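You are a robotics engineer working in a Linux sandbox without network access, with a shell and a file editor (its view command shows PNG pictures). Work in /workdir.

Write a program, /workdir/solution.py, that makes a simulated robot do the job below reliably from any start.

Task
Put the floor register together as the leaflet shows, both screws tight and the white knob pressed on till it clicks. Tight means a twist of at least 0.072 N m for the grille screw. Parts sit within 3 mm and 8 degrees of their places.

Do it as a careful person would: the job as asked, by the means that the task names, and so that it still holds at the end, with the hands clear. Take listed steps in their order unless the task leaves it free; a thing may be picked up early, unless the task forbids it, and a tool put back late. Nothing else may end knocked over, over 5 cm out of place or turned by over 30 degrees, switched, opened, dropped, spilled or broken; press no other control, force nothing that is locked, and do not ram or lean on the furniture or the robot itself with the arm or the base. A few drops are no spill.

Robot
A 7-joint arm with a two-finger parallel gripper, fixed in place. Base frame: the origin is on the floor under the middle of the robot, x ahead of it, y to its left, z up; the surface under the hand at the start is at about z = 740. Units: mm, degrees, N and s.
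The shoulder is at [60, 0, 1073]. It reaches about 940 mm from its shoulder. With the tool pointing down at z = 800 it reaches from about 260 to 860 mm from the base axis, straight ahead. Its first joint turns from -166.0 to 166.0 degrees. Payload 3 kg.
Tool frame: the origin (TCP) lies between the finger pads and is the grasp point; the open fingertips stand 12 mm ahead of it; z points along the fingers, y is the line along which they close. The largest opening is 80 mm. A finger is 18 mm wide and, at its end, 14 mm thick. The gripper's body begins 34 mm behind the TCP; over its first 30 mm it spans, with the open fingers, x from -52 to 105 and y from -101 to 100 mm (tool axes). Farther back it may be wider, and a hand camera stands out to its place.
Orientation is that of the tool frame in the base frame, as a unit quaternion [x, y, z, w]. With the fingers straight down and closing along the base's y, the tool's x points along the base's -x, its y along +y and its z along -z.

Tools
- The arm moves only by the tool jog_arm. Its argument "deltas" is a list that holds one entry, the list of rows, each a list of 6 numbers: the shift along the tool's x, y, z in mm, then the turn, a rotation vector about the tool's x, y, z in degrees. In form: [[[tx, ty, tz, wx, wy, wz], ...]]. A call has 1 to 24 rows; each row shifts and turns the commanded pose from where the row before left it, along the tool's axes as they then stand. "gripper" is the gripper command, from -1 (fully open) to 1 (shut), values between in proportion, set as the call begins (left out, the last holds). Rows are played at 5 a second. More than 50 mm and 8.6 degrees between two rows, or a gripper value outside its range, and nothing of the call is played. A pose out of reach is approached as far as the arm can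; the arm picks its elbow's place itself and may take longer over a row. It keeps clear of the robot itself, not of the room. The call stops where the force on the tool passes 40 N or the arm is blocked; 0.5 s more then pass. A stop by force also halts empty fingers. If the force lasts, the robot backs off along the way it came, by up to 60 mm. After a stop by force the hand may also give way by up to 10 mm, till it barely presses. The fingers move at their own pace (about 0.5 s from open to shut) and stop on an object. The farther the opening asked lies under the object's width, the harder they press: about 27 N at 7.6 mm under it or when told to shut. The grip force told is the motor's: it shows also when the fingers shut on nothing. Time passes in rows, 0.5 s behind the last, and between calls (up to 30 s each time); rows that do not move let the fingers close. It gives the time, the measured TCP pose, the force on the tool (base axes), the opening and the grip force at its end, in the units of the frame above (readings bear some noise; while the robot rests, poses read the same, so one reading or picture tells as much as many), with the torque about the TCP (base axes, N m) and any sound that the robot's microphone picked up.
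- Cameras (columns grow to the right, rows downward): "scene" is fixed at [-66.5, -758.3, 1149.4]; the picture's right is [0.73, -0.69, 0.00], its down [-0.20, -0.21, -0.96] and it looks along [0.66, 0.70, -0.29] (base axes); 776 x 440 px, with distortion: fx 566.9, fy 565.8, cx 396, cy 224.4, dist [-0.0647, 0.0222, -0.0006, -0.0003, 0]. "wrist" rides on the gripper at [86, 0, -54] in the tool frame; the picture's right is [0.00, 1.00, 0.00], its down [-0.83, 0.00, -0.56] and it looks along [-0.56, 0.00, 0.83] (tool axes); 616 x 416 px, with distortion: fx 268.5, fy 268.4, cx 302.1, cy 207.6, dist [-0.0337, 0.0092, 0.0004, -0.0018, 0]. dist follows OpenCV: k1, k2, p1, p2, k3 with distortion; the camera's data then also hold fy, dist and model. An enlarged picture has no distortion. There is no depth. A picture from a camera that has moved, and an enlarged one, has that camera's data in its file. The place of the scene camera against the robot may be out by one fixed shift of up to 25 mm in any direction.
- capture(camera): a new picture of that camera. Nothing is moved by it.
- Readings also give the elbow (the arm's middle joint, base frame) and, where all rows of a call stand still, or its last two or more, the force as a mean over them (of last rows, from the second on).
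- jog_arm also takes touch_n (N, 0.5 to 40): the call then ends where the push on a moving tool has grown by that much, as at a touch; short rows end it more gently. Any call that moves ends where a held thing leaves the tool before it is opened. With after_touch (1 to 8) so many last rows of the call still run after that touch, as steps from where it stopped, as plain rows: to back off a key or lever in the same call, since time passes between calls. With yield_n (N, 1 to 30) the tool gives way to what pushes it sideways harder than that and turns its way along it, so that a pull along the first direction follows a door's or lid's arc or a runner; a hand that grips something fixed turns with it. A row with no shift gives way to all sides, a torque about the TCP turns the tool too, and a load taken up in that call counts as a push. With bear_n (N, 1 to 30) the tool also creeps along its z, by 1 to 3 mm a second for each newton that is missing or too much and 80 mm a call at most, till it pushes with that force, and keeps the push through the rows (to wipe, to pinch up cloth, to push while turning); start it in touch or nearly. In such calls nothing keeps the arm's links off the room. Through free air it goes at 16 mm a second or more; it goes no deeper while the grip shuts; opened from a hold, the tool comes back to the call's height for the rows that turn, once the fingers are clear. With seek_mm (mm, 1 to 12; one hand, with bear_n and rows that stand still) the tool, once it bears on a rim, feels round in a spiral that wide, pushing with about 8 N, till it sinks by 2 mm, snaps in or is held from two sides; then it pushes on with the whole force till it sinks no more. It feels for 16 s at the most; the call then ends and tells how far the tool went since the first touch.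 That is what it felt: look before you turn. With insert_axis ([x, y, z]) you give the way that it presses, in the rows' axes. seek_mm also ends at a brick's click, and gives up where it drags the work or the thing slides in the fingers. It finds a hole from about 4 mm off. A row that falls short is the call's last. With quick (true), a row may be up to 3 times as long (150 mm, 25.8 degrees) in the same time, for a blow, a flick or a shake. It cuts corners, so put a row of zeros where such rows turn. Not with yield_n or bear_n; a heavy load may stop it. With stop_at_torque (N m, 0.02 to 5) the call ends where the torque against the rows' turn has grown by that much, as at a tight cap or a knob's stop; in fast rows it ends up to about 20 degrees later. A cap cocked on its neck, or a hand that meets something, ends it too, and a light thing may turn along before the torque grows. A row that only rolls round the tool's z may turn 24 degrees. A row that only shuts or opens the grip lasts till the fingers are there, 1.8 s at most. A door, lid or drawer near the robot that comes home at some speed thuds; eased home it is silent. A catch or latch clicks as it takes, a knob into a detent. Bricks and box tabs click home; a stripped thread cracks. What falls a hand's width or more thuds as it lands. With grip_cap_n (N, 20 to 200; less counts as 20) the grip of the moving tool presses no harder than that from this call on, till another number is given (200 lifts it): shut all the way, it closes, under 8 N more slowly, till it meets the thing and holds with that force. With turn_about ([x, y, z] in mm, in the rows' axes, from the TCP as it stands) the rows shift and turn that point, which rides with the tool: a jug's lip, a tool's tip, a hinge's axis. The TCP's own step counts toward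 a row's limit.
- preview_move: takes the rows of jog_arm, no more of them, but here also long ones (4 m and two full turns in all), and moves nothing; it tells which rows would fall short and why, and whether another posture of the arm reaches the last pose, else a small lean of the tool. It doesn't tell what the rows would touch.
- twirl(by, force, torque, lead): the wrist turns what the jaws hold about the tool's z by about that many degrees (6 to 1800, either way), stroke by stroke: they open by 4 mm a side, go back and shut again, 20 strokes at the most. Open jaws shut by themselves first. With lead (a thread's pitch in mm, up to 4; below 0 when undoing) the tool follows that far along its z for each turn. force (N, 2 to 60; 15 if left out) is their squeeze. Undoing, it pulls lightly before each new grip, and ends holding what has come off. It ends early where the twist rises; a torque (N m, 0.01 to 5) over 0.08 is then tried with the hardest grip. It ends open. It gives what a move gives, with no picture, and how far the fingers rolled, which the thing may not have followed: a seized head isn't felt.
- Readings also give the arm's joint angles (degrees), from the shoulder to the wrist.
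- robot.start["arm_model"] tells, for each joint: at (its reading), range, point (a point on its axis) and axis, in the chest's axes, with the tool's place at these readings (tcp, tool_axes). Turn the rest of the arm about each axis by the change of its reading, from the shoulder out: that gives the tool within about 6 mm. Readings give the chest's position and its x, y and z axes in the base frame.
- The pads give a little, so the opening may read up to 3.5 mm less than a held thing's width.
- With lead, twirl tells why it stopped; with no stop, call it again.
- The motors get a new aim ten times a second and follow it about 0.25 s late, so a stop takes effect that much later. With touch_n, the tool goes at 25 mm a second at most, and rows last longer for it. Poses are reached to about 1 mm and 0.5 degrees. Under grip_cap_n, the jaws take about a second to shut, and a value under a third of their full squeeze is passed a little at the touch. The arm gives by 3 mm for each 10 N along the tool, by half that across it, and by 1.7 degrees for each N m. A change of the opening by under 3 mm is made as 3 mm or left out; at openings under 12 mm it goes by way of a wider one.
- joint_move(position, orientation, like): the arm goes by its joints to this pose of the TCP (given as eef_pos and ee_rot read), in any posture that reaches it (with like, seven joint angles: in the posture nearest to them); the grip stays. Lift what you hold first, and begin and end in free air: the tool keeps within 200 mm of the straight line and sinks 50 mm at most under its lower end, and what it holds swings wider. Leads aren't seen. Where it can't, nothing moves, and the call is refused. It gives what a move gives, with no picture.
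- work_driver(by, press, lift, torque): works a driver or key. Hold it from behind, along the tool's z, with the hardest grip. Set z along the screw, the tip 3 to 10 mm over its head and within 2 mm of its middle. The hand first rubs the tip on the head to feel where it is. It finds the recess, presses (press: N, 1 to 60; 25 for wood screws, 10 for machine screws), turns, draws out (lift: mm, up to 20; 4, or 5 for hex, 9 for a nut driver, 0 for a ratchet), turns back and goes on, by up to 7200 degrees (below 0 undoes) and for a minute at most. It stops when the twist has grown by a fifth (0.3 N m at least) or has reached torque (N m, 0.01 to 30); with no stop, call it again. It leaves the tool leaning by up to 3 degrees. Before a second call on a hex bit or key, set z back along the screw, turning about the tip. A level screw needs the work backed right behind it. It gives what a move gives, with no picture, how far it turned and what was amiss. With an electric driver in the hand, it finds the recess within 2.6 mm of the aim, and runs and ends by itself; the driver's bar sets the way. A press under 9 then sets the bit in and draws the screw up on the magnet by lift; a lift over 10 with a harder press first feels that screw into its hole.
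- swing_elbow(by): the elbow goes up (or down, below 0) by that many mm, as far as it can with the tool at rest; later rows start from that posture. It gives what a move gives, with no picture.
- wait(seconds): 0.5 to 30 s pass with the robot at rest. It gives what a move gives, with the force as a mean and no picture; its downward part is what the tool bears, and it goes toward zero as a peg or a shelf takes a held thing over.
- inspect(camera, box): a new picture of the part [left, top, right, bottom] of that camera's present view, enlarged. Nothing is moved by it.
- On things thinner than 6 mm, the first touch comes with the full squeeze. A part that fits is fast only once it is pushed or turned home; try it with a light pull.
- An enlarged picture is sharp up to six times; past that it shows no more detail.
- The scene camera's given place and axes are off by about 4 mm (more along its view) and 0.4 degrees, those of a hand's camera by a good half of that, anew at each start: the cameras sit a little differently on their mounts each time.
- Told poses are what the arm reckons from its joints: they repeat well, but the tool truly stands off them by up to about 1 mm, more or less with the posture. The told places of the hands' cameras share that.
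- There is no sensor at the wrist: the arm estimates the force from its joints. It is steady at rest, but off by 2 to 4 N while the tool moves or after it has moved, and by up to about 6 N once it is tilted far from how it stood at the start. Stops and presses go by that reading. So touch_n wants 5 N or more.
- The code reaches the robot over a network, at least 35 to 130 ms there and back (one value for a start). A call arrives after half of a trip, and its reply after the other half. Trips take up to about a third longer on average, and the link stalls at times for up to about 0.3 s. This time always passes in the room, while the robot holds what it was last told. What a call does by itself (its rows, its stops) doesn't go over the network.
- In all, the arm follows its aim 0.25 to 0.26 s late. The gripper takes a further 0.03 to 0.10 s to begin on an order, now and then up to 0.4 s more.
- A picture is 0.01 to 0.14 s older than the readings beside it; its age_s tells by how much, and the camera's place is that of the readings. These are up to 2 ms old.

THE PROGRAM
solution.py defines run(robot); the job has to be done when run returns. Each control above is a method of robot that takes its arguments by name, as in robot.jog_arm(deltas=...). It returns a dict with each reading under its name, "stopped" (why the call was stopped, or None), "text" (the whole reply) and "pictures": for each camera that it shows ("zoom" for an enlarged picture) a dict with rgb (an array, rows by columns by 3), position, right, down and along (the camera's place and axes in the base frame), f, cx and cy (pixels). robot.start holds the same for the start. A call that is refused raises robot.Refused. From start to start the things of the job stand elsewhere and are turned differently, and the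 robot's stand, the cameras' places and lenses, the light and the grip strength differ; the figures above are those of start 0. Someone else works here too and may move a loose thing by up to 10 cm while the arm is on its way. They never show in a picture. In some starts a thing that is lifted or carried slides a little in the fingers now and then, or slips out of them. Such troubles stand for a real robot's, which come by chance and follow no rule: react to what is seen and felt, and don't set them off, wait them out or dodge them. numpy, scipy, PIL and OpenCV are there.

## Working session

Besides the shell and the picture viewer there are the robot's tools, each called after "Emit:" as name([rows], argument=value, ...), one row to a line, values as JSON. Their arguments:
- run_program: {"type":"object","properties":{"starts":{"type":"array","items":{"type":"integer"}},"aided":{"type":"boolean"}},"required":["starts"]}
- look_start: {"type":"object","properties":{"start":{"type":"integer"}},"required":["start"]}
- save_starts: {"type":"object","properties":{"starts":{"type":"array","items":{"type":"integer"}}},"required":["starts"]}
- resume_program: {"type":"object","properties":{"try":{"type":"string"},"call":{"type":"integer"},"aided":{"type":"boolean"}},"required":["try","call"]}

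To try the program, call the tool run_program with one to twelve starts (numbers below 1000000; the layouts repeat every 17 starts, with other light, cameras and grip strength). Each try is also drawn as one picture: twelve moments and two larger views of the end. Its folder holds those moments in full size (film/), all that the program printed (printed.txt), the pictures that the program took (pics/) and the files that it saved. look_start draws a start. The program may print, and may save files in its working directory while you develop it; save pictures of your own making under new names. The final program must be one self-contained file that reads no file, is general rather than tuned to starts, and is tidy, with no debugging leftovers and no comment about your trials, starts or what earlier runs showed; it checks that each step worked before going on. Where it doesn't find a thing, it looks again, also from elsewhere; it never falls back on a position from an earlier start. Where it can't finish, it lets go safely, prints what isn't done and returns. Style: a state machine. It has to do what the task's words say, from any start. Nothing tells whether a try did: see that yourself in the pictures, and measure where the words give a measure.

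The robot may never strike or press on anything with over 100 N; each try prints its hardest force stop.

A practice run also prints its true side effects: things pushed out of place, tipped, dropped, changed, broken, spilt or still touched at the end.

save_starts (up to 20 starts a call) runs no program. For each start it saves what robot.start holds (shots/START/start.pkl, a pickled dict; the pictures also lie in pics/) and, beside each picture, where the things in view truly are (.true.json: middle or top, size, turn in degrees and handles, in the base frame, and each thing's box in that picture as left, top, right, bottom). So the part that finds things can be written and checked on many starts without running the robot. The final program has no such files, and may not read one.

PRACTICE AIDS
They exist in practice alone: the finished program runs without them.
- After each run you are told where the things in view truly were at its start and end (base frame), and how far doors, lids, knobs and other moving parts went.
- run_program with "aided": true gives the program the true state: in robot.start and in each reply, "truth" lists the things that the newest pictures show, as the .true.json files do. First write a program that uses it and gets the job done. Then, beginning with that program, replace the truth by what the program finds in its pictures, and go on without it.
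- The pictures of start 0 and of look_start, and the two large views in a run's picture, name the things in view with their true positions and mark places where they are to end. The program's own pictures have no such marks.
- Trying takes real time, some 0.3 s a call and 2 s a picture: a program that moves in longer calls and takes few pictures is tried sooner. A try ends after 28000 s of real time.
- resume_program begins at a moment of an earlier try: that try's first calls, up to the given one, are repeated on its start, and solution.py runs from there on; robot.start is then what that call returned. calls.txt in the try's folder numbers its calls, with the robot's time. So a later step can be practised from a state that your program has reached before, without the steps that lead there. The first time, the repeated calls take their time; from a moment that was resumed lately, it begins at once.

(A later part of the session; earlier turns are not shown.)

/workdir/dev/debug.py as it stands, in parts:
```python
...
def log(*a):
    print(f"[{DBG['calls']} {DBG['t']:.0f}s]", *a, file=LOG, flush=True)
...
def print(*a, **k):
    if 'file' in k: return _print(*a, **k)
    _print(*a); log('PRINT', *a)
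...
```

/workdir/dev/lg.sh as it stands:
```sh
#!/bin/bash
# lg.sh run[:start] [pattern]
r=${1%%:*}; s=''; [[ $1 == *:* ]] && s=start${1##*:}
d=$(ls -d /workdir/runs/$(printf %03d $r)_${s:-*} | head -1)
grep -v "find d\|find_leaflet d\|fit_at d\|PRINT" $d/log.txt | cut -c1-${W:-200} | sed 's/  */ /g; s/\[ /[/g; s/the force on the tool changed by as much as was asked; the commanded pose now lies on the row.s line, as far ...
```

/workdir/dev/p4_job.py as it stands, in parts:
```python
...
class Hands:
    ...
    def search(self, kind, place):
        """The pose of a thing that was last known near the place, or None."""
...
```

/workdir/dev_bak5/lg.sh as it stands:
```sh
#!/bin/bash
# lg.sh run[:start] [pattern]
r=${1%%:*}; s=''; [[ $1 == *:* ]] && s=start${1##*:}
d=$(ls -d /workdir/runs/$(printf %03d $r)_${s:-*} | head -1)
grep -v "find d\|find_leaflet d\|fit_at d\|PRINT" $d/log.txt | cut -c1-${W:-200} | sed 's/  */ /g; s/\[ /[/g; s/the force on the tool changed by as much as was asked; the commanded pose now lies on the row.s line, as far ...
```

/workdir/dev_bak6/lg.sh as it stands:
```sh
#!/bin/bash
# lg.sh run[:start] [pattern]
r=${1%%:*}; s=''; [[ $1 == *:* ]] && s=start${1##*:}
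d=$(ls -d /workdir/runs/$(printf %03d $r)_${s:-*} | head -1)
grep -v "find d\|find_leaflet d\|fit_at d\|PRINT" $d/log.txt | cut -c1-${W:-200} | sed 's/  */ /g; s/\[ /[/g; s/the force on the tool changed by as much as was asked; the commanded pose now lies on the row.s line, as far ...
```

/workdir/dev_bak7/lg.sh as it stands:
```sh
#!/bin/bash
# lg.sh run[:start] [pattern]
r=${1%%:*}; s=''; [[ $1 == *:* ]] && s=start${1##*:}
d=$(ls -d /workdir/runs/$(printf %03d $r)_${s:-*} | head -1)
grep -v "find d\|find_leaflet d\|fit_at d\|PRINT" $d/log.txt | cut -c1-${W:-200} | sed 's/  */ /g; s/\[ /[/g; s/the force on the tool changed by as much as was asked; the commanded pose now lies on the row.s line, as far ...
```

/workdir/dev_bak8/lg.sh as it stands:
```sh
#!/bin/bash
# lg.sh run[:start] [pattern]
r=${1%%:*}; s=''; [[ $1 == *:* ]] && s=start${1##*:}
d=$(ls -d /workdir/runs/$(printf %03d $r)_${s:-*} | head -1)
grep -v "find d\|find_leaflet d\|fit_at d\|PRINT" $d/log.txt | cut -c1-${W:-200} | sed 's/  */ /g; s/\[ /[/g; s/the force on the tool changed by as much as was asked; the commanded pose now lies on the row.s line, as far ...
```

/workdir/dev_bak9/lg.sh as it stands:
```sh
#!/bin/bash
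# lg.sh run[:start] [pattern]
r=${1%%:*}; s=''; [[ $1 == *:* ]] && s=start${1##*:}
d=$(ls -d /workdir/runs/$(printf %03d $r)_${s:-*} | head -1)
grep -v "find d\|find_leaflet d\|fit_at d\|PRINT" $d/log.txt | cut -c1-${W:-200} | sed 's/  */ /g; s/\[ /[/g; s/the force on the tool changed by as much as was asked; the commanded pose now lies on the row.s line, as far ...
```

View /workdir/runs/060_start211/film.png

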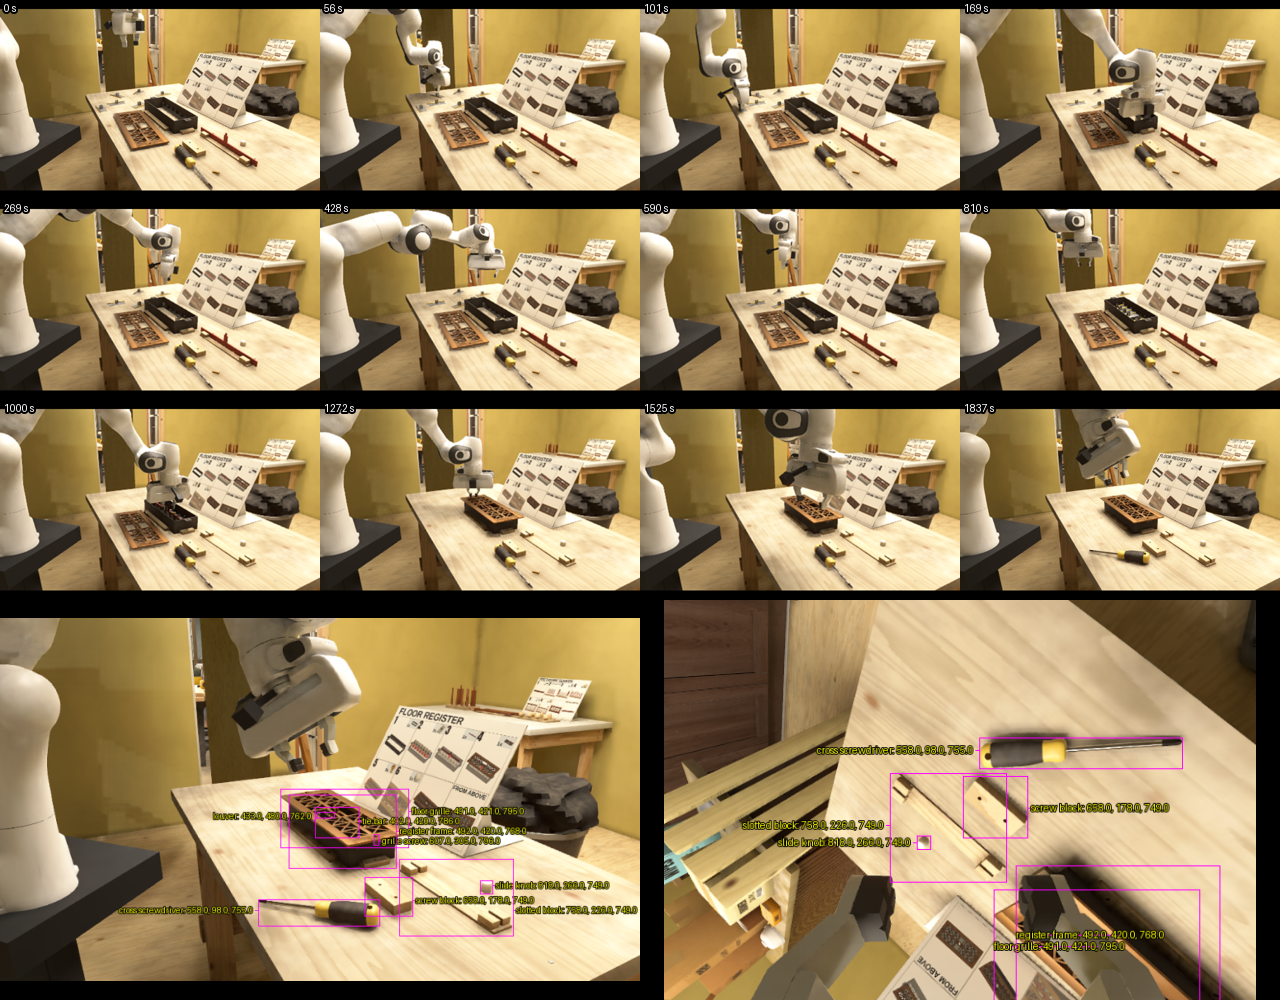

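```bash
cd /workdir && grep SURVEY runs/060_*/log.txt | sed "s/('louver'[^)]*), //g; s/('fitted louver'[^)]*),* *//g" | cut -c1-250; W=190 dev/lg.sh 60:212 | awk '/take_knob/{f=1} f' | grep -v "settle" | head -80
```

```text
runs/060_start209/log.txt:[19 27s] SURVEY [('leaflet', 52, 140, 5), ('grille', 4, -187, 0), ('tie bar', 339, 37, 177), ('driver', 297, -204, 1), ('knob', -172, 289, 0), ('block', 292, -58, 0)]
runs/060_start210/log.txt:[19 26s] SURVEY [('leaflet', 72, 170, 0), ('grille', -9, -165, 6), ('tie bar', 350, 27, 178), ('driver', 311, -112, -20), ('knob', 489, 87, 0), ('block', 291, -58, 1)]
runs/060_start211/log.txt:[19 28s] SURVEY [('leaflet', 7, 166, 3), ('grille', 34, -161, 175), ('tie bar', 328, 51, 1), ('driver', 299, -109, -4), ('knob', 339, 122, 0)]
runs/060_start212/log.txt:[19 27s] SURVEY [('leaflet', 4, 168, 0), ('grille', -5, -169, 179), ('tie bar', 369, 39, 165), ('driver', 237, -209, -12), ('knob', 174, 105, -1), ('block', 291, -53, 0)]
runs/060_start213/log.txt:[19 27s] SURVEY [('leaflet', -88, 167, -1), ('grille', -2, -164, 0), ('tie bar', 343, 130, 14), ('driver', 268, -191, 1), ('knob', 451, 21, 0), ('block', 291, -54, 0)]
runs/060_start214/log.txt:[19 25s] SURVEY [('leaflet', 85, 110, 1), ('grille', 14, -146, 0), ('tie bar', 391, 22, 9), ('driver', 317, -125, -30), ('knob', 352, 206, 0), ('block', 291, -54, 0)]
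runs/060_start215/log.txt:[22 33s] SURVEY [('leaflet', 63, 106, 7), ('grille', 32, -166, 173), ('tie bar', 405, 21, 10), ('driver', 289, -135, -7), ('knob', 238, 3, 0)]
runs/060_start216/log.txt:[19 27s] SURVEY [('leaflet', -28, 177, -2), ('grille', 19, -151, 177), ('tie bar', 327, 30, 178), ('driver', 262, -215, -6), ('knob', 154, 89, 0), ('block', 291, -54, 0)]
runs/060_start217/log.txt:[19 26s] SURVEY [('leaflet', -63, 167, 5), ('grille', 39, -164, 173), ('tie bar', 359, 56, 5), ('driver', 275, -202, -1), ('knob', 312, 226, 0), ('block', 291, -54, 0)]
runs/060_start218/log.txt:[19 28s] SURVEY [('leaflet', 7, 158, 1), ('grille', -6, -151, 3), ('tie bar', 351, 111, 177), ('driver', 301, -134, -8), ('knob', 221, -121, -1), ('block', 290, -54, 1)]
runs/060_start219/log.txt:[19 26s] SURVEY [('leaflet', 38, 166, -1), ('grille', 5, -175, 3), ('tie bar', 398, 38, 0), ('driver', 259, -227, 16), ('knob', 359, 203, -1), ('block', 290, -53, 0)]
runs/060_start220/log.txt:[19 28s] SURVEY [('leaflet', 96, 138, 0), ('grille', 12, -182, 179), ('tie bar', 353, 39, 179), ('driver', 298, -199, -4), ('knob', 396, -106, 0), ('block', 291, -60, 0)]
[603 1516s] STEP take_knob
[603 1516s] TROUBLE take_knob the knob does not stand handy
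[605 1520s] STEP find_stray
[617 1537s] locate_knob [173.58 104.34 9.5 ] -> (array([174.22, 103.83, -0.7 ]), array([0., 0., 1.]))
[617 1537s] SEARCH knob [173.81 105.48 0. ] -> (array([174.22, 103.83, -0.7 ]), 'x', array([-0., 1., 0.]), 'z', array([0., 0., 1.])) []
[617 1537s] STEP take_stray
[620 1544s] feel [-0. -0. -36.] False h 30.7 aim [0.57 2.05 -1.81] F [0.1, -3.1, -0.3]
[623 1548s] feel [-0. -0. -14.] False h 18.7 aim [0.01 1.47 -1.73] F [0.6, -0.1, -1.4]
[624 1550s] grip 0 -> 18.9 35.8
[625 1552s] STEP lay_stray
[626 1556s] jog_arm {} -> stopped in row 9: the held thing left the tool; the commanded pose is now the measured one [527.4 -214.5 837.8] F [3. -0.8 -1.9] w 0.0 
[626 1556s] TROUBLE lay_stray the arm stopped: stopped in row 9: the held thing left the tool; the commanded pose is now the measured one
[628 1560s] STEP find_stray
[646 1586s] locate_knob [175.41 -70.95 9.5 ] -> (array([171.86, -65.14, -0.38]), array([0., 0., 1.]))
[646 1586s] SEARCH knob [214.57 -18.66 78.9 ] -> (array([171.86, -65.14, -0.38]), 'x', array([-0., 1., 0.]), 'z', array([0., 0., 1.])) []
[646 1586s] STEP take_stray
[649 1595s] jog_arm {'touch_n': 10} -> stopped in row 3: the force on the tool changed by as much as was asked; the commanded pose now lies on the row's line, as far along as the tool go
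[649 1595s] feel [-0. -0. -36.] True h 66.5 aim [0. 0. 0.] F [-0.8, -1.6, 2.1]
[649 1595s] TROUBLE take_stray something is in the way of the knob
[651 1599s] STEP find_stray
[663 1620s] locate_knob [171.29 -69.09 9.5 ] -> (array([171.76, -65.12, -0.32]), array([0., 0., 1.]))
[663 1620s] SEARCH knob [171.86 -65.14 0. ] -> (array([171.76, -65.12, -0.32]), 'x', array([-0., 1., 0.]), 'z', array([0., 0., 1.])) []
[663 1620s] STEP take_stray
[664 1628s] jog_arm {'gripper': 0.2875} -> stopped in row 17: the force on the tool passed its limit at 55 N (the readings are from after the stop); the commanded pose is now the measure
[664 1628s] TROUBLE take_stray the arm stopped: stopped in row 17: the force on the tool passed its limit at 55 N (the readings are from after the stop); the commanded pose is now the measur
[666 1632s] STEP find_stray
[678 1653s] locate_knob [171.29 -69.16 9.5 ] -> (array([171.86, -65.09, -0.61]), array([0., 0., 1.]))
[678 1653s] SEARCH knob [171.76 -65.12 0. ] -> (array([171.86, -65.09, -0.61]), 'x', array([-0., 1., 0.]), 'z', array([0., 0., 1.])) []
[678 1653s] STEP take_stray
[678 1653s] TROUBLE take_stray no room for the hand
[680 1660s] STEP find_stray
[692 1678s] locate_knob [171.43 -69.07 9.5 ] -> (array([171.8 , -64.95, -0.81]), array([0., 0., 1.]))
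[692 1678s] SEARCH knob [171.86 -65.09 0. ] -> (array([171.8 , -64.95, -0.81]), 'x', array([-0., 1., 0.]), 'z', array([0., 0., 1.])) []
[692 1678s] STEP take_stray
[692 1678s] TROUBLE take_stray no room for the hand
[694 1684s] STEP find_stray
[706 1702s] locate_knob [171.29 -68.99 9.5 ] -> (array([171.7 , -65.13, -0.53]), array([0., 0., 1.]))
[706 1702s] SEARCH knob [171.8 -64.95 0. ] -> (array([171.7 , -65.13, -0.53]), 'x', array([-0., 1., 0.]), 'z', array([0., 0., 1.])) []
[706 1702s] STEP take_stray
[709 1712s] jog_arm {'touch_n': 10} -> stopped in row 3: the force on the tool changed by as much as was asked; the commanded pose now lies on the row's line, as far along as the tool go
[709 1712s] feel [-0. -0. -36.] True h 65.4 aim [0. 0. 0.] F [0.9, -1.8, 2.6]
[709 1712s] TROUBLE take_stray something is in the way of the knob
[711 1716s] STEP find_stray
[723 1738s] locate_knob [171.16 -69.12 9.5 ] -> (array([171.82, -64.98, -0.56]), array([0., 0., 1.]))
[723 1738s] SEARCH knob [171.7 -65.13 0. ] -> (array([171.82, -64.98, -0.56]), 'x', array([-0., 1., 0.]), 'z', array([0., 0., 1.])) []
[723 1738s] STEP take_stray
[723 1738s] TROUBLE take_stray no room for the hand
[725 1745s] STEP find_stray
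[737 1765s] locate_knob [171.35 -68.98 9.5 ] -> (array([171.93, -64.96, -0.3 ]), array([0., 0., 1.]))
[737 1765s] SEARCH knob [171.82 -64.98 0. ] -> (array([171.93, -64.96, -0.3 ]), 'x', array([-0., 1., 0.]), 'z', array([0., 0., 1.])) []
[737 1765s] STEP take_stray
[737 1765s] TROUBLE take_stray no room for the hand
[739 1772s] STEP find_stray
[751 1792s] locate_knob [171.42 -68.98 9.5 ] -> (array([171.97, -64.86, -0.63]), array([0., 0., 1.]))
[751 1792s] SEARCH knob [171.93 -64.96 0. ] -> (array([171.97, -64.86, -0.63]), 'x', array([-0., 1., 0.]), 'z', array([0., 0., 1.])) []
[751 1792s] STEP take_stray
[751 1792s] TROUBLE take_stray no room for the hand
[753 1799s] STEP find_stray
[765 1818s] locate_knob [171.46 -68.97 9.5 ] -> (array([171.98, -65.05, 0.03]), array([0., 0., 1.]))
[765 1818s] SEARCH knob [171.97 -64.86 0. ] -> (array([171.98, -65.05, 0.03]), 'x', array([-0., 1., 0.]), 'z', array([0., 0., 1.])) []
[765 1818s] STEP take_stray
[765 1818s] TROUBLE take_stray no room for the hand
[767 1825s] STEP find_stray
[779 1845s] locate_knob [171.52 -68.18 9.5 ] -> (array([172.38, -64.84, -0.44]), array([0., 0., 1.]))
[779 1845s] SEARCH knob [171.98 -65.05 0. ] -> (array([172.38, -64.84, -0.44]), 'x', array([-0., 1., 0.]), 'z', array([0., 0., 1.])) []
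[779 1845s] STEP take_stray
[779 1845s] TROUBLE take_stray no room for the hand
[781 1852s] STEP find_stray
[793 1870s] locate_knob [171.02 -68.83 9.5 ] -> (array([172.02, -64.73, -0.52]), array([0., 0., 1.]))
[793 1870s] SEARCH knob [172.38 -64.84 0. ] -> (array([172.02, -64.73, -0.52]), 'x', array([-0., 1., 0.]), 'z', array([0., 0., 1.])) []
[793 1870s] STEP take_stray
[793 1870s] TROUBLE take_stray no room for the hand
[795 1878s] STEP find_stray
[807 1898s] locate_knob [171.49 -68.75 9.5 ] -> (array([172.1 , -64.87, 0. ]), array([0., 0., 1.]))
[807 1898s] SEARCH knob [172.02 -64.73 0. ] -> (array([172.1 , -64.87, 0. ]), 'x', array([-0., 1., 0.]), 'z', array([0., 0., 1.])) []
[807 1898s] STEP take_stray
[807 1898s] TROUBLE take_stray no room for the hand
[809 1905s] STEP find_stray
[821 1926s] locate_knob [171.62 -68.87 9.5 ] -> (array([171.92, -64.83, -0.48]), array([0., 0., 1.]))
[821 1926s] SEARCH knob [172.1 -64.87 0. ] -> (array([171.92, -64.83, -0.48]), 'x', array([-0., 1., 0.]), 'z', array([0., 0., 1.])) []
```

View /workdir/runs/060_start212/film.png

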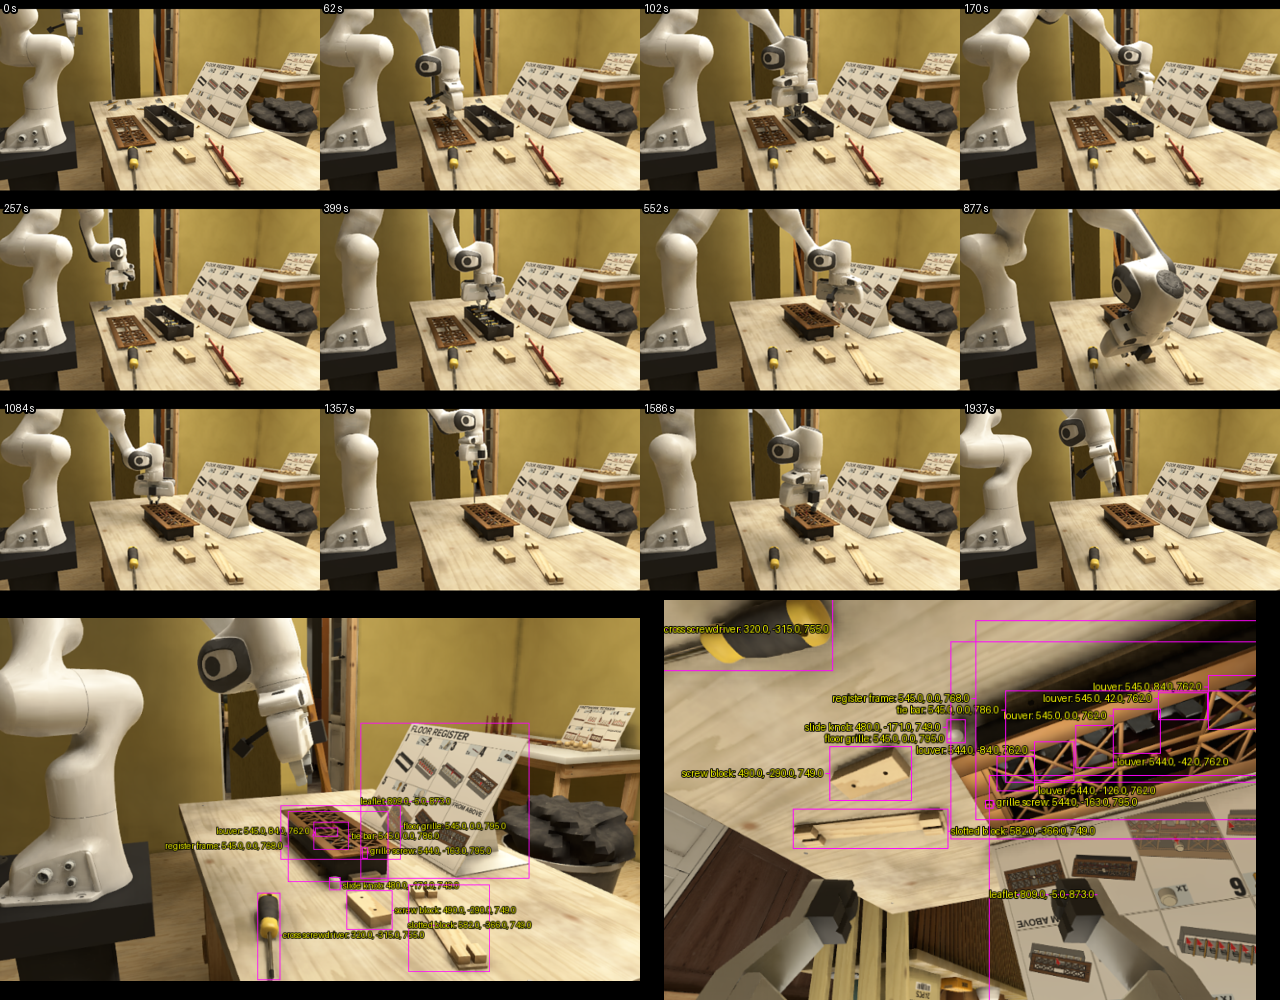

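```bash
cd /workdir && W=190 dev/lg.sh 60:219 | awk '/STEP clear_screws/{f=1} f' | grep -v "settle\|fit#" | head -60; echo; W=190 dev/lg.sh 60:213 | awk '/STEP take_driver/{f=1} f' | grep -v "settle" | cut -c1-150 | head -50
```

```text
[239 418s] STEP clear_screws
[250 433s] locate [134.63 99.75 6. ] -> (array([131.25, 104.58, 3.97]), array([-0.59, -0.79, -0.13]))
[261 451s] locate [422. -58.5 6. ] -> (array([421.01, -51.87, 3.42]), array([-0.95, -0.27, -0.19]))
[264 458s] feel [-0. -0. -31.] False h 28.0 aim [-0.95 -0.37 0.62] F [0.0, -0.9, 0.7]
[267 464s] jog_arm {'touch_n': 6} -> stopped in row 11: touch
[267 464s] feel [-0. -0. -16.5] True h 13.1 aim [0. 0. 0.] F [-2.8, 1.0, 0.8]
[268 465s] grip 0 -> 0.0 28.8
[269 467s] grip 27.9 -> 27.9 0.0
[269 467s] TROUBLE clear_screws the fingers missed the screw
[271 471s] STEP find_stray
[280 482s] locate [161.55 156.09 6. ] -> (array([157.39, 159.81, 4.95]), array([-0.28, -0.93, -0.26]))
[280 482s] SEARCH screw [131.25 104.58 3.97] -> (array([157.39, 159.81, 4.95]), 'x', array([0.93, -0.28, -0.26]), 'z', array([0.25, -0.06, 0.97])) []
[280 482s] STEP check_bar
[283 487s] STEP clear_screws
[283 487s] STEP take_grille
[291 502s] feel [-0. -0. -56.95] False h 16.9 aim [1.09 0.2 -0.62] F [-2.2, 0.3, 1.1]
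[294 506s] grip 0 -> 21.8 36.9
[295 509s] STEP seat_grille
[300 519s] held grille [-0.1 -0.23 16.47] x [-57.3 -0.01 0.03] y [-0.01 57.3 -0.28]
[303 525s] feel [-0. -0. -14.] False h 64.5 aim [-0.66 -0.66 1.66] F [-1.2, -1.0, 2.9]
[304 527s] grip 34 -> 33.8 0.0
[306 530s] STEP check_grille
[309 536s] STEP take_screw
[315 545s] locate [163.41 158.02 3.26] -> (array([158.52, 159.24, 5.36]), array([-0.06, -0.81, -0.58]))
[315 545s] STEP push_stray
[315 545s] TROUBLE push_stray the screw lies where the fingers cannot reach it
[317 551s] STEP find_stray
[326 564s] locate [163.18 155.81 6. ] -> (array([157.92, 160.52, 3.75]), array([-0.33, -0.92, -0.18]))
[326 564s] SEARCH screw [158.52 159.24 5.36] -> (array([157.92, 160.52, 3.75]), 'x', array([0.92, -0.33, -0.18]), 'z', array([0.18, -0.04, 0.98])) []
[326 564s] STEP check_grille
[329 569s] STEP take_screw
[335 579s] locate [163.93 158.35 2.56] -> (array([157.73, 160.72, 3.02]), array([-0.35, -0.93, -0.15]))
[335 579s] STEP push_stray
[335 579s] TROUBLE push_stray the screw lies where the fingers cannot reach it
[337 586s] STEP find_stray
[346 599s] locate [163.38 155.32 6. ] -> (array([158.04, 160.69, 3.74]), array([-0.36, -0.92, -0.15]))
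[346 599s] SEARCH screw [157.73 160.72 4.4 ] -> (array([158.04, 160.69, 3.74]), 'x', array([0.92, -0.36, -0.15]), 'z', array([0.14, -0.04, 0.99])) []
[346 599s] STEP check_grille
[349 605s] STEP take_screw
[355 616s] locate [164.02 158.33 2.78] -> (array([157.67, 161.04, 3.93]), array([-0.35, -0.92, -0.15]))
[355 616s] STEP push_stray
[355 616s] TROUBLE push_stray the screw lies where the fingers cannot reach it
[357 622s] STEP find_stray
[366 637s] locate [163.31 155.62 6. ] -> (array([157.51, 160.33, 4.56]), array([-0.34, -0.92, -0.18]))
[366 637s] SEARCH screw [157.67 161.04 4.4 ] -> (array([157.51, 160.33, 4.56]), 'x', array([0.92, -0.34, -0.18]), 'z', array([0.17, -0.05, 0.98])) []
[366 637s] STEP check_grille
[369 642s] STEP take_screw
[375 652s] locate [163.52 158.14 3.39] -> (array([157.22, 160.4 , 4.67]), array([-0.31, -0.93, -0.21]))
[375 652s] STEP push_stray
[375 652s] TROUBLE push_stray the screw lies where the fingers cannot reach it
[377 658s] STEP find_stray
[386 671s] locate [162.87 155.98 6. ] -> (array([157.75, 161.21, 3.05]), array([-0.3 , -0.92, -0.23]))
[386 671s] SEARCH screw [157.22 160.4 4.4 ] -> (array([157.75, 161.21, 3.05]), 'x', array([0.92, -0.3 , -0.23]), 'z', array([0.22, -0.06, 0.97])) []
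[386 671s] STEP check_grille
[389 675s] STEP take_screw
[395 684s] locate [163.76 159.25 1.54] -> (array([157.56, 160.61, 4.08]), array([-0.3 , -0.93, -0.22]))
[395 684s] STEP push_stray
[395 684s] TROUBLE push_stray the screw lies where the fingers cannot reach it
[397 691s] STEP find_stray
[406 705s] locate [163.21 156.19 6. ] -> (array([157.64, 161.26, 4.3 ]), array([-0.72, -0.47, 0.51]))

[426 988s] STEP take_driver
[429 994s] fit#98 DRIVER_CAPS refit d [-0.76 0.02 0. -0. -0. -0.33] score 0.89 n 100 at [353.8 -267.7 756.18] -89.5
[433 1005s] feel [-0. -0. -57.] False h 18.2 aim [1.78 -1.63 0.38] F [0.5, 0.0, 0.4]
[436 1009s] grip 0 -> 32.8 35.1
[437 1012s] STEP align_driver
[440 1024s] jog_arm {'touch_n': 5} -> stopped in row 19: the force on the tool changed by as much as was asked; the commanded pose now lies on the row
[440 1024s] feel [-0. -0. -55.] True h 164.7 aim [0. 0. 0.] F [0.8, 0.9, -0.3]
[444 1037s] jog_arm {'touch_n': 5} -> stopped in row 20: the force on the tool changed by as much as was asked; the commanded pose now lies on the row
[444 1037s] feel [-0. -0. -55.] True h 175.8 aim [0. 0. 0.] F [0.2, 1.2, -0.3]
[445 1038s] jog_arm {'touch_n': 5} -> stopped in row 3: touch
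[445 1038s] feel [-0. -0. -55.] True h 175.8 aim [0. 0. 0.] F [0.5, 1.2, -0.4]
[448 1042s] fit#99 BIT measure_bit[1.0, 1.0, 1.0, 1.0, 1.0] d [0. 0.23 -5.52 0. 0. 0. ] score 1.00 n 32 at [595.23 -334.41 784.33] -108.1
[448 1042s] bit [2.52 0.23 175.79] [2.52 0.23 175.79] 0.820593883580656
[448 1042s] STEP tighten_screw
[451 1046s] fit#100 HEAD tighten_screw d [0. -0.41 -0.22 0. 0. 0. ] score 0.86 n 58 at [544.24 -163.25 803.43] 0.0
[453 1051s] jog_arm {'touch_n': 5} -> stopped in row 11: the force on the tool changed by as much as was asked; the commanded pose now lies on the row
[453 1051s] feel [-0. -0. -16.] True h 239.5 aim [0. 0. 0.] F [0.3, 0.6, 1.2]
[453 1051s] touch over top [0.06 -0.32 -1.72]
[457 1114s] work_driver {'by': 1800, 'press': 10, 'lift': 4, 'torque': 0.15} -> None [543. -158.4 984.3] F [1.7 0.2 -1.1] w 31.5 ... torque: [-0.09, 0
[457 1114s] tip height [-2.56 1.22 7.56]
[459 1119s] STEP align_driver
[461 1128s] jog_arm {'touch_n': 5} -> stopped in row 20: the force on the tool changed by as much as was asked; the commanded pose now lies on the row
[461 1128s] feel [-0. -0. -55.] True h 175.6 aim [0. 0. 0.] F [-0.3, 1.4, 0.3]
[462 1130s] jog_arm {'touch_n': 5} -> stopped in row 4: touch
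[462 1130s] feel [-0. -0. -55.] True h 175.6 aim [0. 0. 0.] F [-0.5, 1.2, 0.4]
[465 1132s] fit#101 BIT measure_bit[1.0, 1.0, 1.0, 1.0, 1.0] d [0. 0.99 -4.95 0. 0. 0. ] score 1.00 n 32 at [598.41 -331.45 784.89] 15.6
[465 1132s] bit [3.45 0.99 175.59] [3.45 0.99 175.59] 1.125701150930641
[465 1132s] STEP tighten_screw
[468 1137s] fit#102 HEAD tighten_screw d [0. -0.48 0.1 0. 0. 0. ] score 0.88 n 58 at [544.55 -163.33 803. ] 0.0
[473 1145s] jog_arm {'touch_n': 5} -> stopped in row 9: touch
[473 1145s] feel [-0. -0. -16.] True h 242.6 aim [0. 0. 0.] F [0.7, 1.3, 1.3]
[473 1145s] touch over top [-1.18 -0.09 2.01]
[475 1149s] STEP align_driver
[477 1157s] jog_arm {'touch_n': 5} -> stopped in row 16: the force on the tool changed by as much as was asked; the commanded pose now lies on the row
[477 1157s] feel [-0. -0. -55.] True h 180.6 aim [0. 0. 0.] F [0.0, 0.9, 0.0]
[478 1158s] jog_arm {'touch_n': 5} -> stopped in row 4: touch
[478 1158s] feel [-0. -0. -55.] True h 180.5 aim [0. 0. 0.] F [0.2, 1.1, 0.7]
[481 1161s] fit#103 BIT measure_bit[0.97, 0.97, 0.97, 0.97, 0.97] d [-0. -0.15 -5.26 0. 0. 0. ] score 0.97 n 31 at [601.75 -330.51 784.2 ] 105.7
[481 1161s] bit [2.26 -0.15 180.5 ] [2.26 -0.15 180.5 ] 0.7188833677744902
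[481 1161s] STEP tighten_screw
[484 1166s] fit#104 HEAD tighten_screw d [0. -0.39 -0.11 0. 0. 0. ] score 0.89 n 57 at [544.34 -163.24 803. ] 0.0
[486 1171s] jog_arm {'touch_n': 5} -> stopped in row 11: the force on the tool changed by as much as was asked; the commanded pose now lies on the row
[486 1171s] feel [-0. -0. -16.] True h 242.9 aim [0. 0. 0.] F [1.3, 1.4, 0.6]
[486 1171s] touch over top [0.64 0.1 -2.61]
[489 1189s] work_driver {'by': 1800, 'press': 10, 'lift': 4, 'torque': 0.15} -> the twist has grown [546.4 -163.1 982.6] F [0.9 1. -0.3] w 31.3 ... to
[489 1189s] tip height [-1.26 0.23 1.11]
[491 1193s] STEP align_driver
[493 1202s] jog_arm {'touch_n': 5} -> stopped in row 19: the force on the tool changed by as much as was asked; the commanded pose now lies on the row
[493 1202s] feel [-0. -0. -55.] True h 183.0 aim [0. 0. 0.] F [1.5, -0.1, 0.3]
[494 1203s] jog_arm {'touch_n': 5} -> stopped in row 3: touch
```

View /workdir/runs/060_start219/film.png

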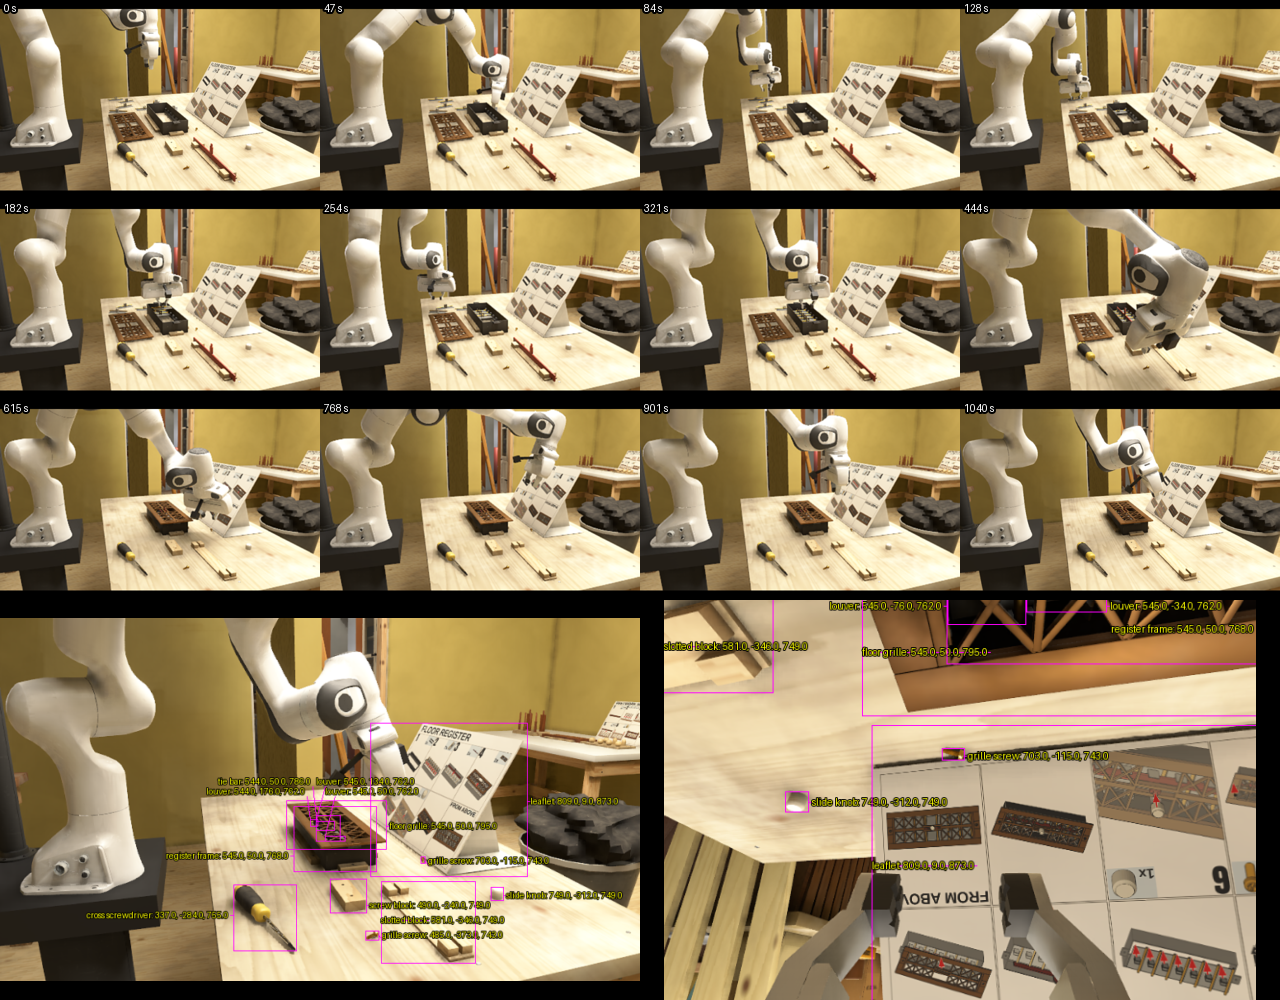

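```bash
cd /workdir && W=190 dev/lg.sh 60:213 | awk '/^\[49[3-9]/{f=1} f' | grep -v "settle\|jog_arm.*touch" | cut -c1-150 | head -62; python3 - <<'E'
import glob,re
rows=[]
for f in sorted(glob.glob('/workdir/runs/0[4-6][0-9]_start*/log.txt')):
    L=open(f).read().split('\n'); step=None; loc=None
    for i,l in enumerate(L):
        m=re.search(r'STEP (\w+)',l)
        if m: step=m.group(1)
        if step in('clear_screws','take_screw') and 'grip 0 ->' in l:
            w=float(l.split('->')[1].split()[0])
            nxt=[x for x in L[i+1:i+3] if 'grip' in x]
            op=float(nxt[0].split('grip')[1].split()[0]) if nxt and w<2 else None
            rows.append((f.split('/')[3],step,w,op))
print(len(rows),'grips; missed:')
for r in rows:
    if r[2]<2 or r[2]>10: print(r)
E
```

```text
[493 1202s] feel [-0. -0. -55.] True h 183.0 aim [0. 0. 0.] F [1.5, -0.1, 0.3]
[494 1203s] feel [-0. -0. -55.] True h 183.0 aim [0. 0. 0.] F [1.1, -0.1, 0.5]
[497 1206s] fit#105 BIT measure_bit[0.97, 0.97, 0.97, 0.97, 0.97] d [0. 0.55 -4.9 0. 0. 0. ] score 0.97 n 31 at [598.38 -330.49 784.7 ] -164.4
[497 1206s] bit [3.4 0.55 183. ] [3.4 0.55 183. ] 1.0643335458948955
[497 1206s] STEP tighten_screw
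[501 1214s] fit#106 HEAD tighten_screw d [0. -0.53 0.75 0. 0. 0. ] score 0.98 n 57 at [545.79 162.25 804.46] 0.0
[507 1224s] feel [-0. -0. -16.] True h 246.0 aim [0. 0. 0.] F [0.8, 0.6, 1.3]
[507 1224s] touch over top [0.03 0.06 -3.44]
[512 1288s] work_driver {'by': 1800, 'press': 10, 'lift': 4, 'torque': 0.15} -> the twist has grown [546.4 161.6 986.8] F [1.6 0.2 1.6] w 31.3 ... tor
[512 1288s] tip height [0.21 0.24 2.76]
[514 1292s] STEP return_driver
[518 1308s] feel [-0. -0. -55.] False h 109.6 aim [0.41 -0.45 2.43] F [2.5, 0.1, 0.4]
[518 1308s] TROUBLE return_driver the driver does not meet the table
[520 1311s] STEP return_driver
[523 1322s] feel [-0. -0. -55.] False h 107.7 aim [2.31 0.38 1.56] F [1.8, 0.6, 1.7]
[523 1322s] TROUBLE return_driver the driver does not meet the table
[528 1335s] feel [-0. -0. -55.] False h 107.9 aim [2.04 -0.63 1.58] F [0.8, 0.2, 1.3]
[533 1349s] feel [-0. -0. -55.] False h 108.4 aim [0.27 -0.04 0.73] F [2.3, 0.6, 0.4]
[538 1363s] feel [-0. -0. -55.] False h 107.8 aim [1.42 -0.13 0.92] F [0.8, -0.2, -1.8]
[538 1363s] STEP return_driver
[541 1374s] feel [-0. -0. -55.] False h 107.9 aim [3.5 -0.51 2.8 ] F [0.8, -0.6, -1.0]
[541 1374s] TROUBLE return_driver the driver does not meet the table
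[543 1377s] STEP return_driver
[546 1387s] feel [-0. -0. -55.] False h 107.6 aim [1.77 0.37 0.96] F [0.5, -1.2, -0.3]
[546 1387s] TROUBLE return_driver the driver does not meet the table
[551 1401s] feel [-0. -0. -55.] False h 107.9 aim [1.82 -0.93 1.39] F [1.9, -0.5, -1.2]
[556 1415s] feel [-0. -0. -55.] False h 107.9 aim [1.65 0.67 1.25] F [1.1, 1.2, -0.5]
[561 1428s] feel [-0. -0. -55.] False h 107.7 aim [1.93 0.67 1.22] F [0.4, -0.2, -0.1]
[561 1428s] STEP return_driver
[564 1439s] feel [-0. -0. -55.] False h 108.0 aim [2.98 0.09 2.48] F [1.3, 0.7, -1.4]
[564 1439s] TROUBLE return_driver the driver does not meet the table
[566 1443s] STEP return_driver
[569 1453s] feel [-0. -0. -55.] False h 108.2 aim [1.08 0.07 1.16] F [0.8, -0.5, -1.9]
[569 1453s] TROUBLE return_driver the driver does not meet the table
[574 1467s] feel [-0. -0. -55.] False h 107.5 aim [2.07 -0.42 1.08] F [0.6, -0.3, -1.4]
[579 1481s] feel [-0. -0. -55.] False h 107.2 aim [2.71 0.86 1.24] F [1.3, -0.3, -0.7]
[584 1494s] feel [-0. -0. -55.] False h 108.7 aim [0.85 -1.33 1.62] F [1.7, 0.5, 0.2]
[584 1494s] STEP return_driver
[587 1505s] feel [-0. -0. -55.] False h 108.4 aim [3.27 -1.68 3.26] F [0.5, 0.2, -1.1]
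[587 1505s] TROUBLE return_driver the driver does not meet the table
[589 1508s] STEP return_driver
[592 1519s] feel [-0. -0. -55.] False h 107.9 aim [1.65 0.86 1.26] F [1.4, 0.3, -1.3]
[592 1519s] TROUBLE return_driver the driver does not meet the table
[597 1533s] feel [-0. -0. -55.] False h 108.6 aim [0.36 1.56 1.07] F [1.3, 0.2, -0.5]
[602 1546s] feel [-0. -0. -55.] False h 106.9 aim [2.23 -1.23 0.45] F [3.0, -0.5, -1.1]
[607 1560s] feel [-0. -0. -55.] False h 108.7 aim [0.92 0.17 1.67] F [1.3, -1.1, -1.4]
[607 1560s] STEP return_driver
[610 1571s] feel [-0. -0. -55.] False h 108.8 aim [2.77 0.69 3.34] F [0.9, -0.3, -0.4]
[610 1571s] TROUBLE return_driver the driver does not meet the table
[612 1574s] STEP return_driver
[615 1585s] feel [-0. -0. -55.] False h 108.3 aim [0.94 0.15 1.17] F [1.4, -0.6, -0.6]
[615 1585s] TROUBLE return_driver the driver does not meet the table
[620 1598s] feel [-0. -0. -55.] False h 107.3 aim [2.49 0.39 1.19] F [0.7, -1.1, 0.1]
[625 1612s] feel [-0. -0. -55.] False h 108.2 aim [1.78 -1.22 1.75] F [0.2, -0.3, -1.1]
[630 1626s] feel [-0. -0. -55.] False h 107.0 aim [2.08 0.76 0.44] F [1.1, -0.1, -0.1]
[630 1626s] STEP return_driver
[633 1637s] feel [-0. -0. -55.] False h 107.7 aim [3.08 0.87 2.19] F [0.3, -0.5, -0.6]
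[633 1637s] TROUBLE return_driver the driver does not meet the table
[635 1640s] STEP return_driver
[638 1650s] feel [-0. -0. -55.] False h 107.6 aim [2. 0.16 1.16] F [1.1, -2.0, -0.6]
[638 1650s] TROUBLE return_driver the driver does not meet the table
[643 1664s] feel [-0. -0. -55.] False h 108.2 aim [1.93 -0.93 1.88] F [1.8, -0.4, -0.6]
210 grips; missed:
('041_start102', 'clear_screws', 19.2, None)
('044_start137', 'clear_screws', 19.1, None)
('044_start138', 'take_screw', 19.1, None)
('044_start140', 'clear_screws', 19.2, None)
('044_start143', 'clear_screws', 19.1, None)
('046_start149', 'clear_screws', 19.4, None)
('046_start150', 'clear_screws', 0.0, 17.9)
('046_start151', 'clear_screws', 19.3, None)
('046_start153', 'clear_screws', 19.1, None)
('046_start154', 'clear_screws', 19.2, None)
('046_start155', 'take_screw', 19.2, None)
('046_start157', 'clear_screws', 19.0, None)
('046_start157', 'take_screw', 0.0, 17.9)
('046_start160', 'clear_screws', 19.2, None)
('048_start167', 'clear_screws', 0.0, 17.8)
('048_start169', 'clear_screws', 0.0, 17.8)
('048_start170', 'clear_screws', 19.2, None)
('048_start171', 'clear_screws', 19.4, None)
('052_start187', 'clear_screws', 0.0, 19.0)
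('052_start187', 'take_screw', 19.2, None)
('052_start187', 'take_screw', 19.2, None)
('052_start188', 'clear_screws', 22.0, None)
('052_start188', 'clear_screws', 19.4, None)
('052_start189', 'take_screw', 19.2, None)
('052_start191', 'clear_screws', 19.1, None)
('052_start191', 'take_screw', 19.1, None)
('052_start195', 'take_screw', 18.9, None)
('053_start199', 'take_screw', 19.1, None)
('053_start200', 'clear_screws', 19.5, None)
('053_start205', 'clear_screws', 19.0, None)
('053_start208', 'clear_screws', 19.0, None)
('060_start217', 'clear_screws', 19.5, None)
('060_start219', 'clear_screws', 0.0, 27.9)
('060_start220', 'clear_screws', 0.0, 18.0)
('060_start220', 'clear_screws', 0.0, 18.0)
('060_start220', 'clear_screws', 0.0, 21.8)
```

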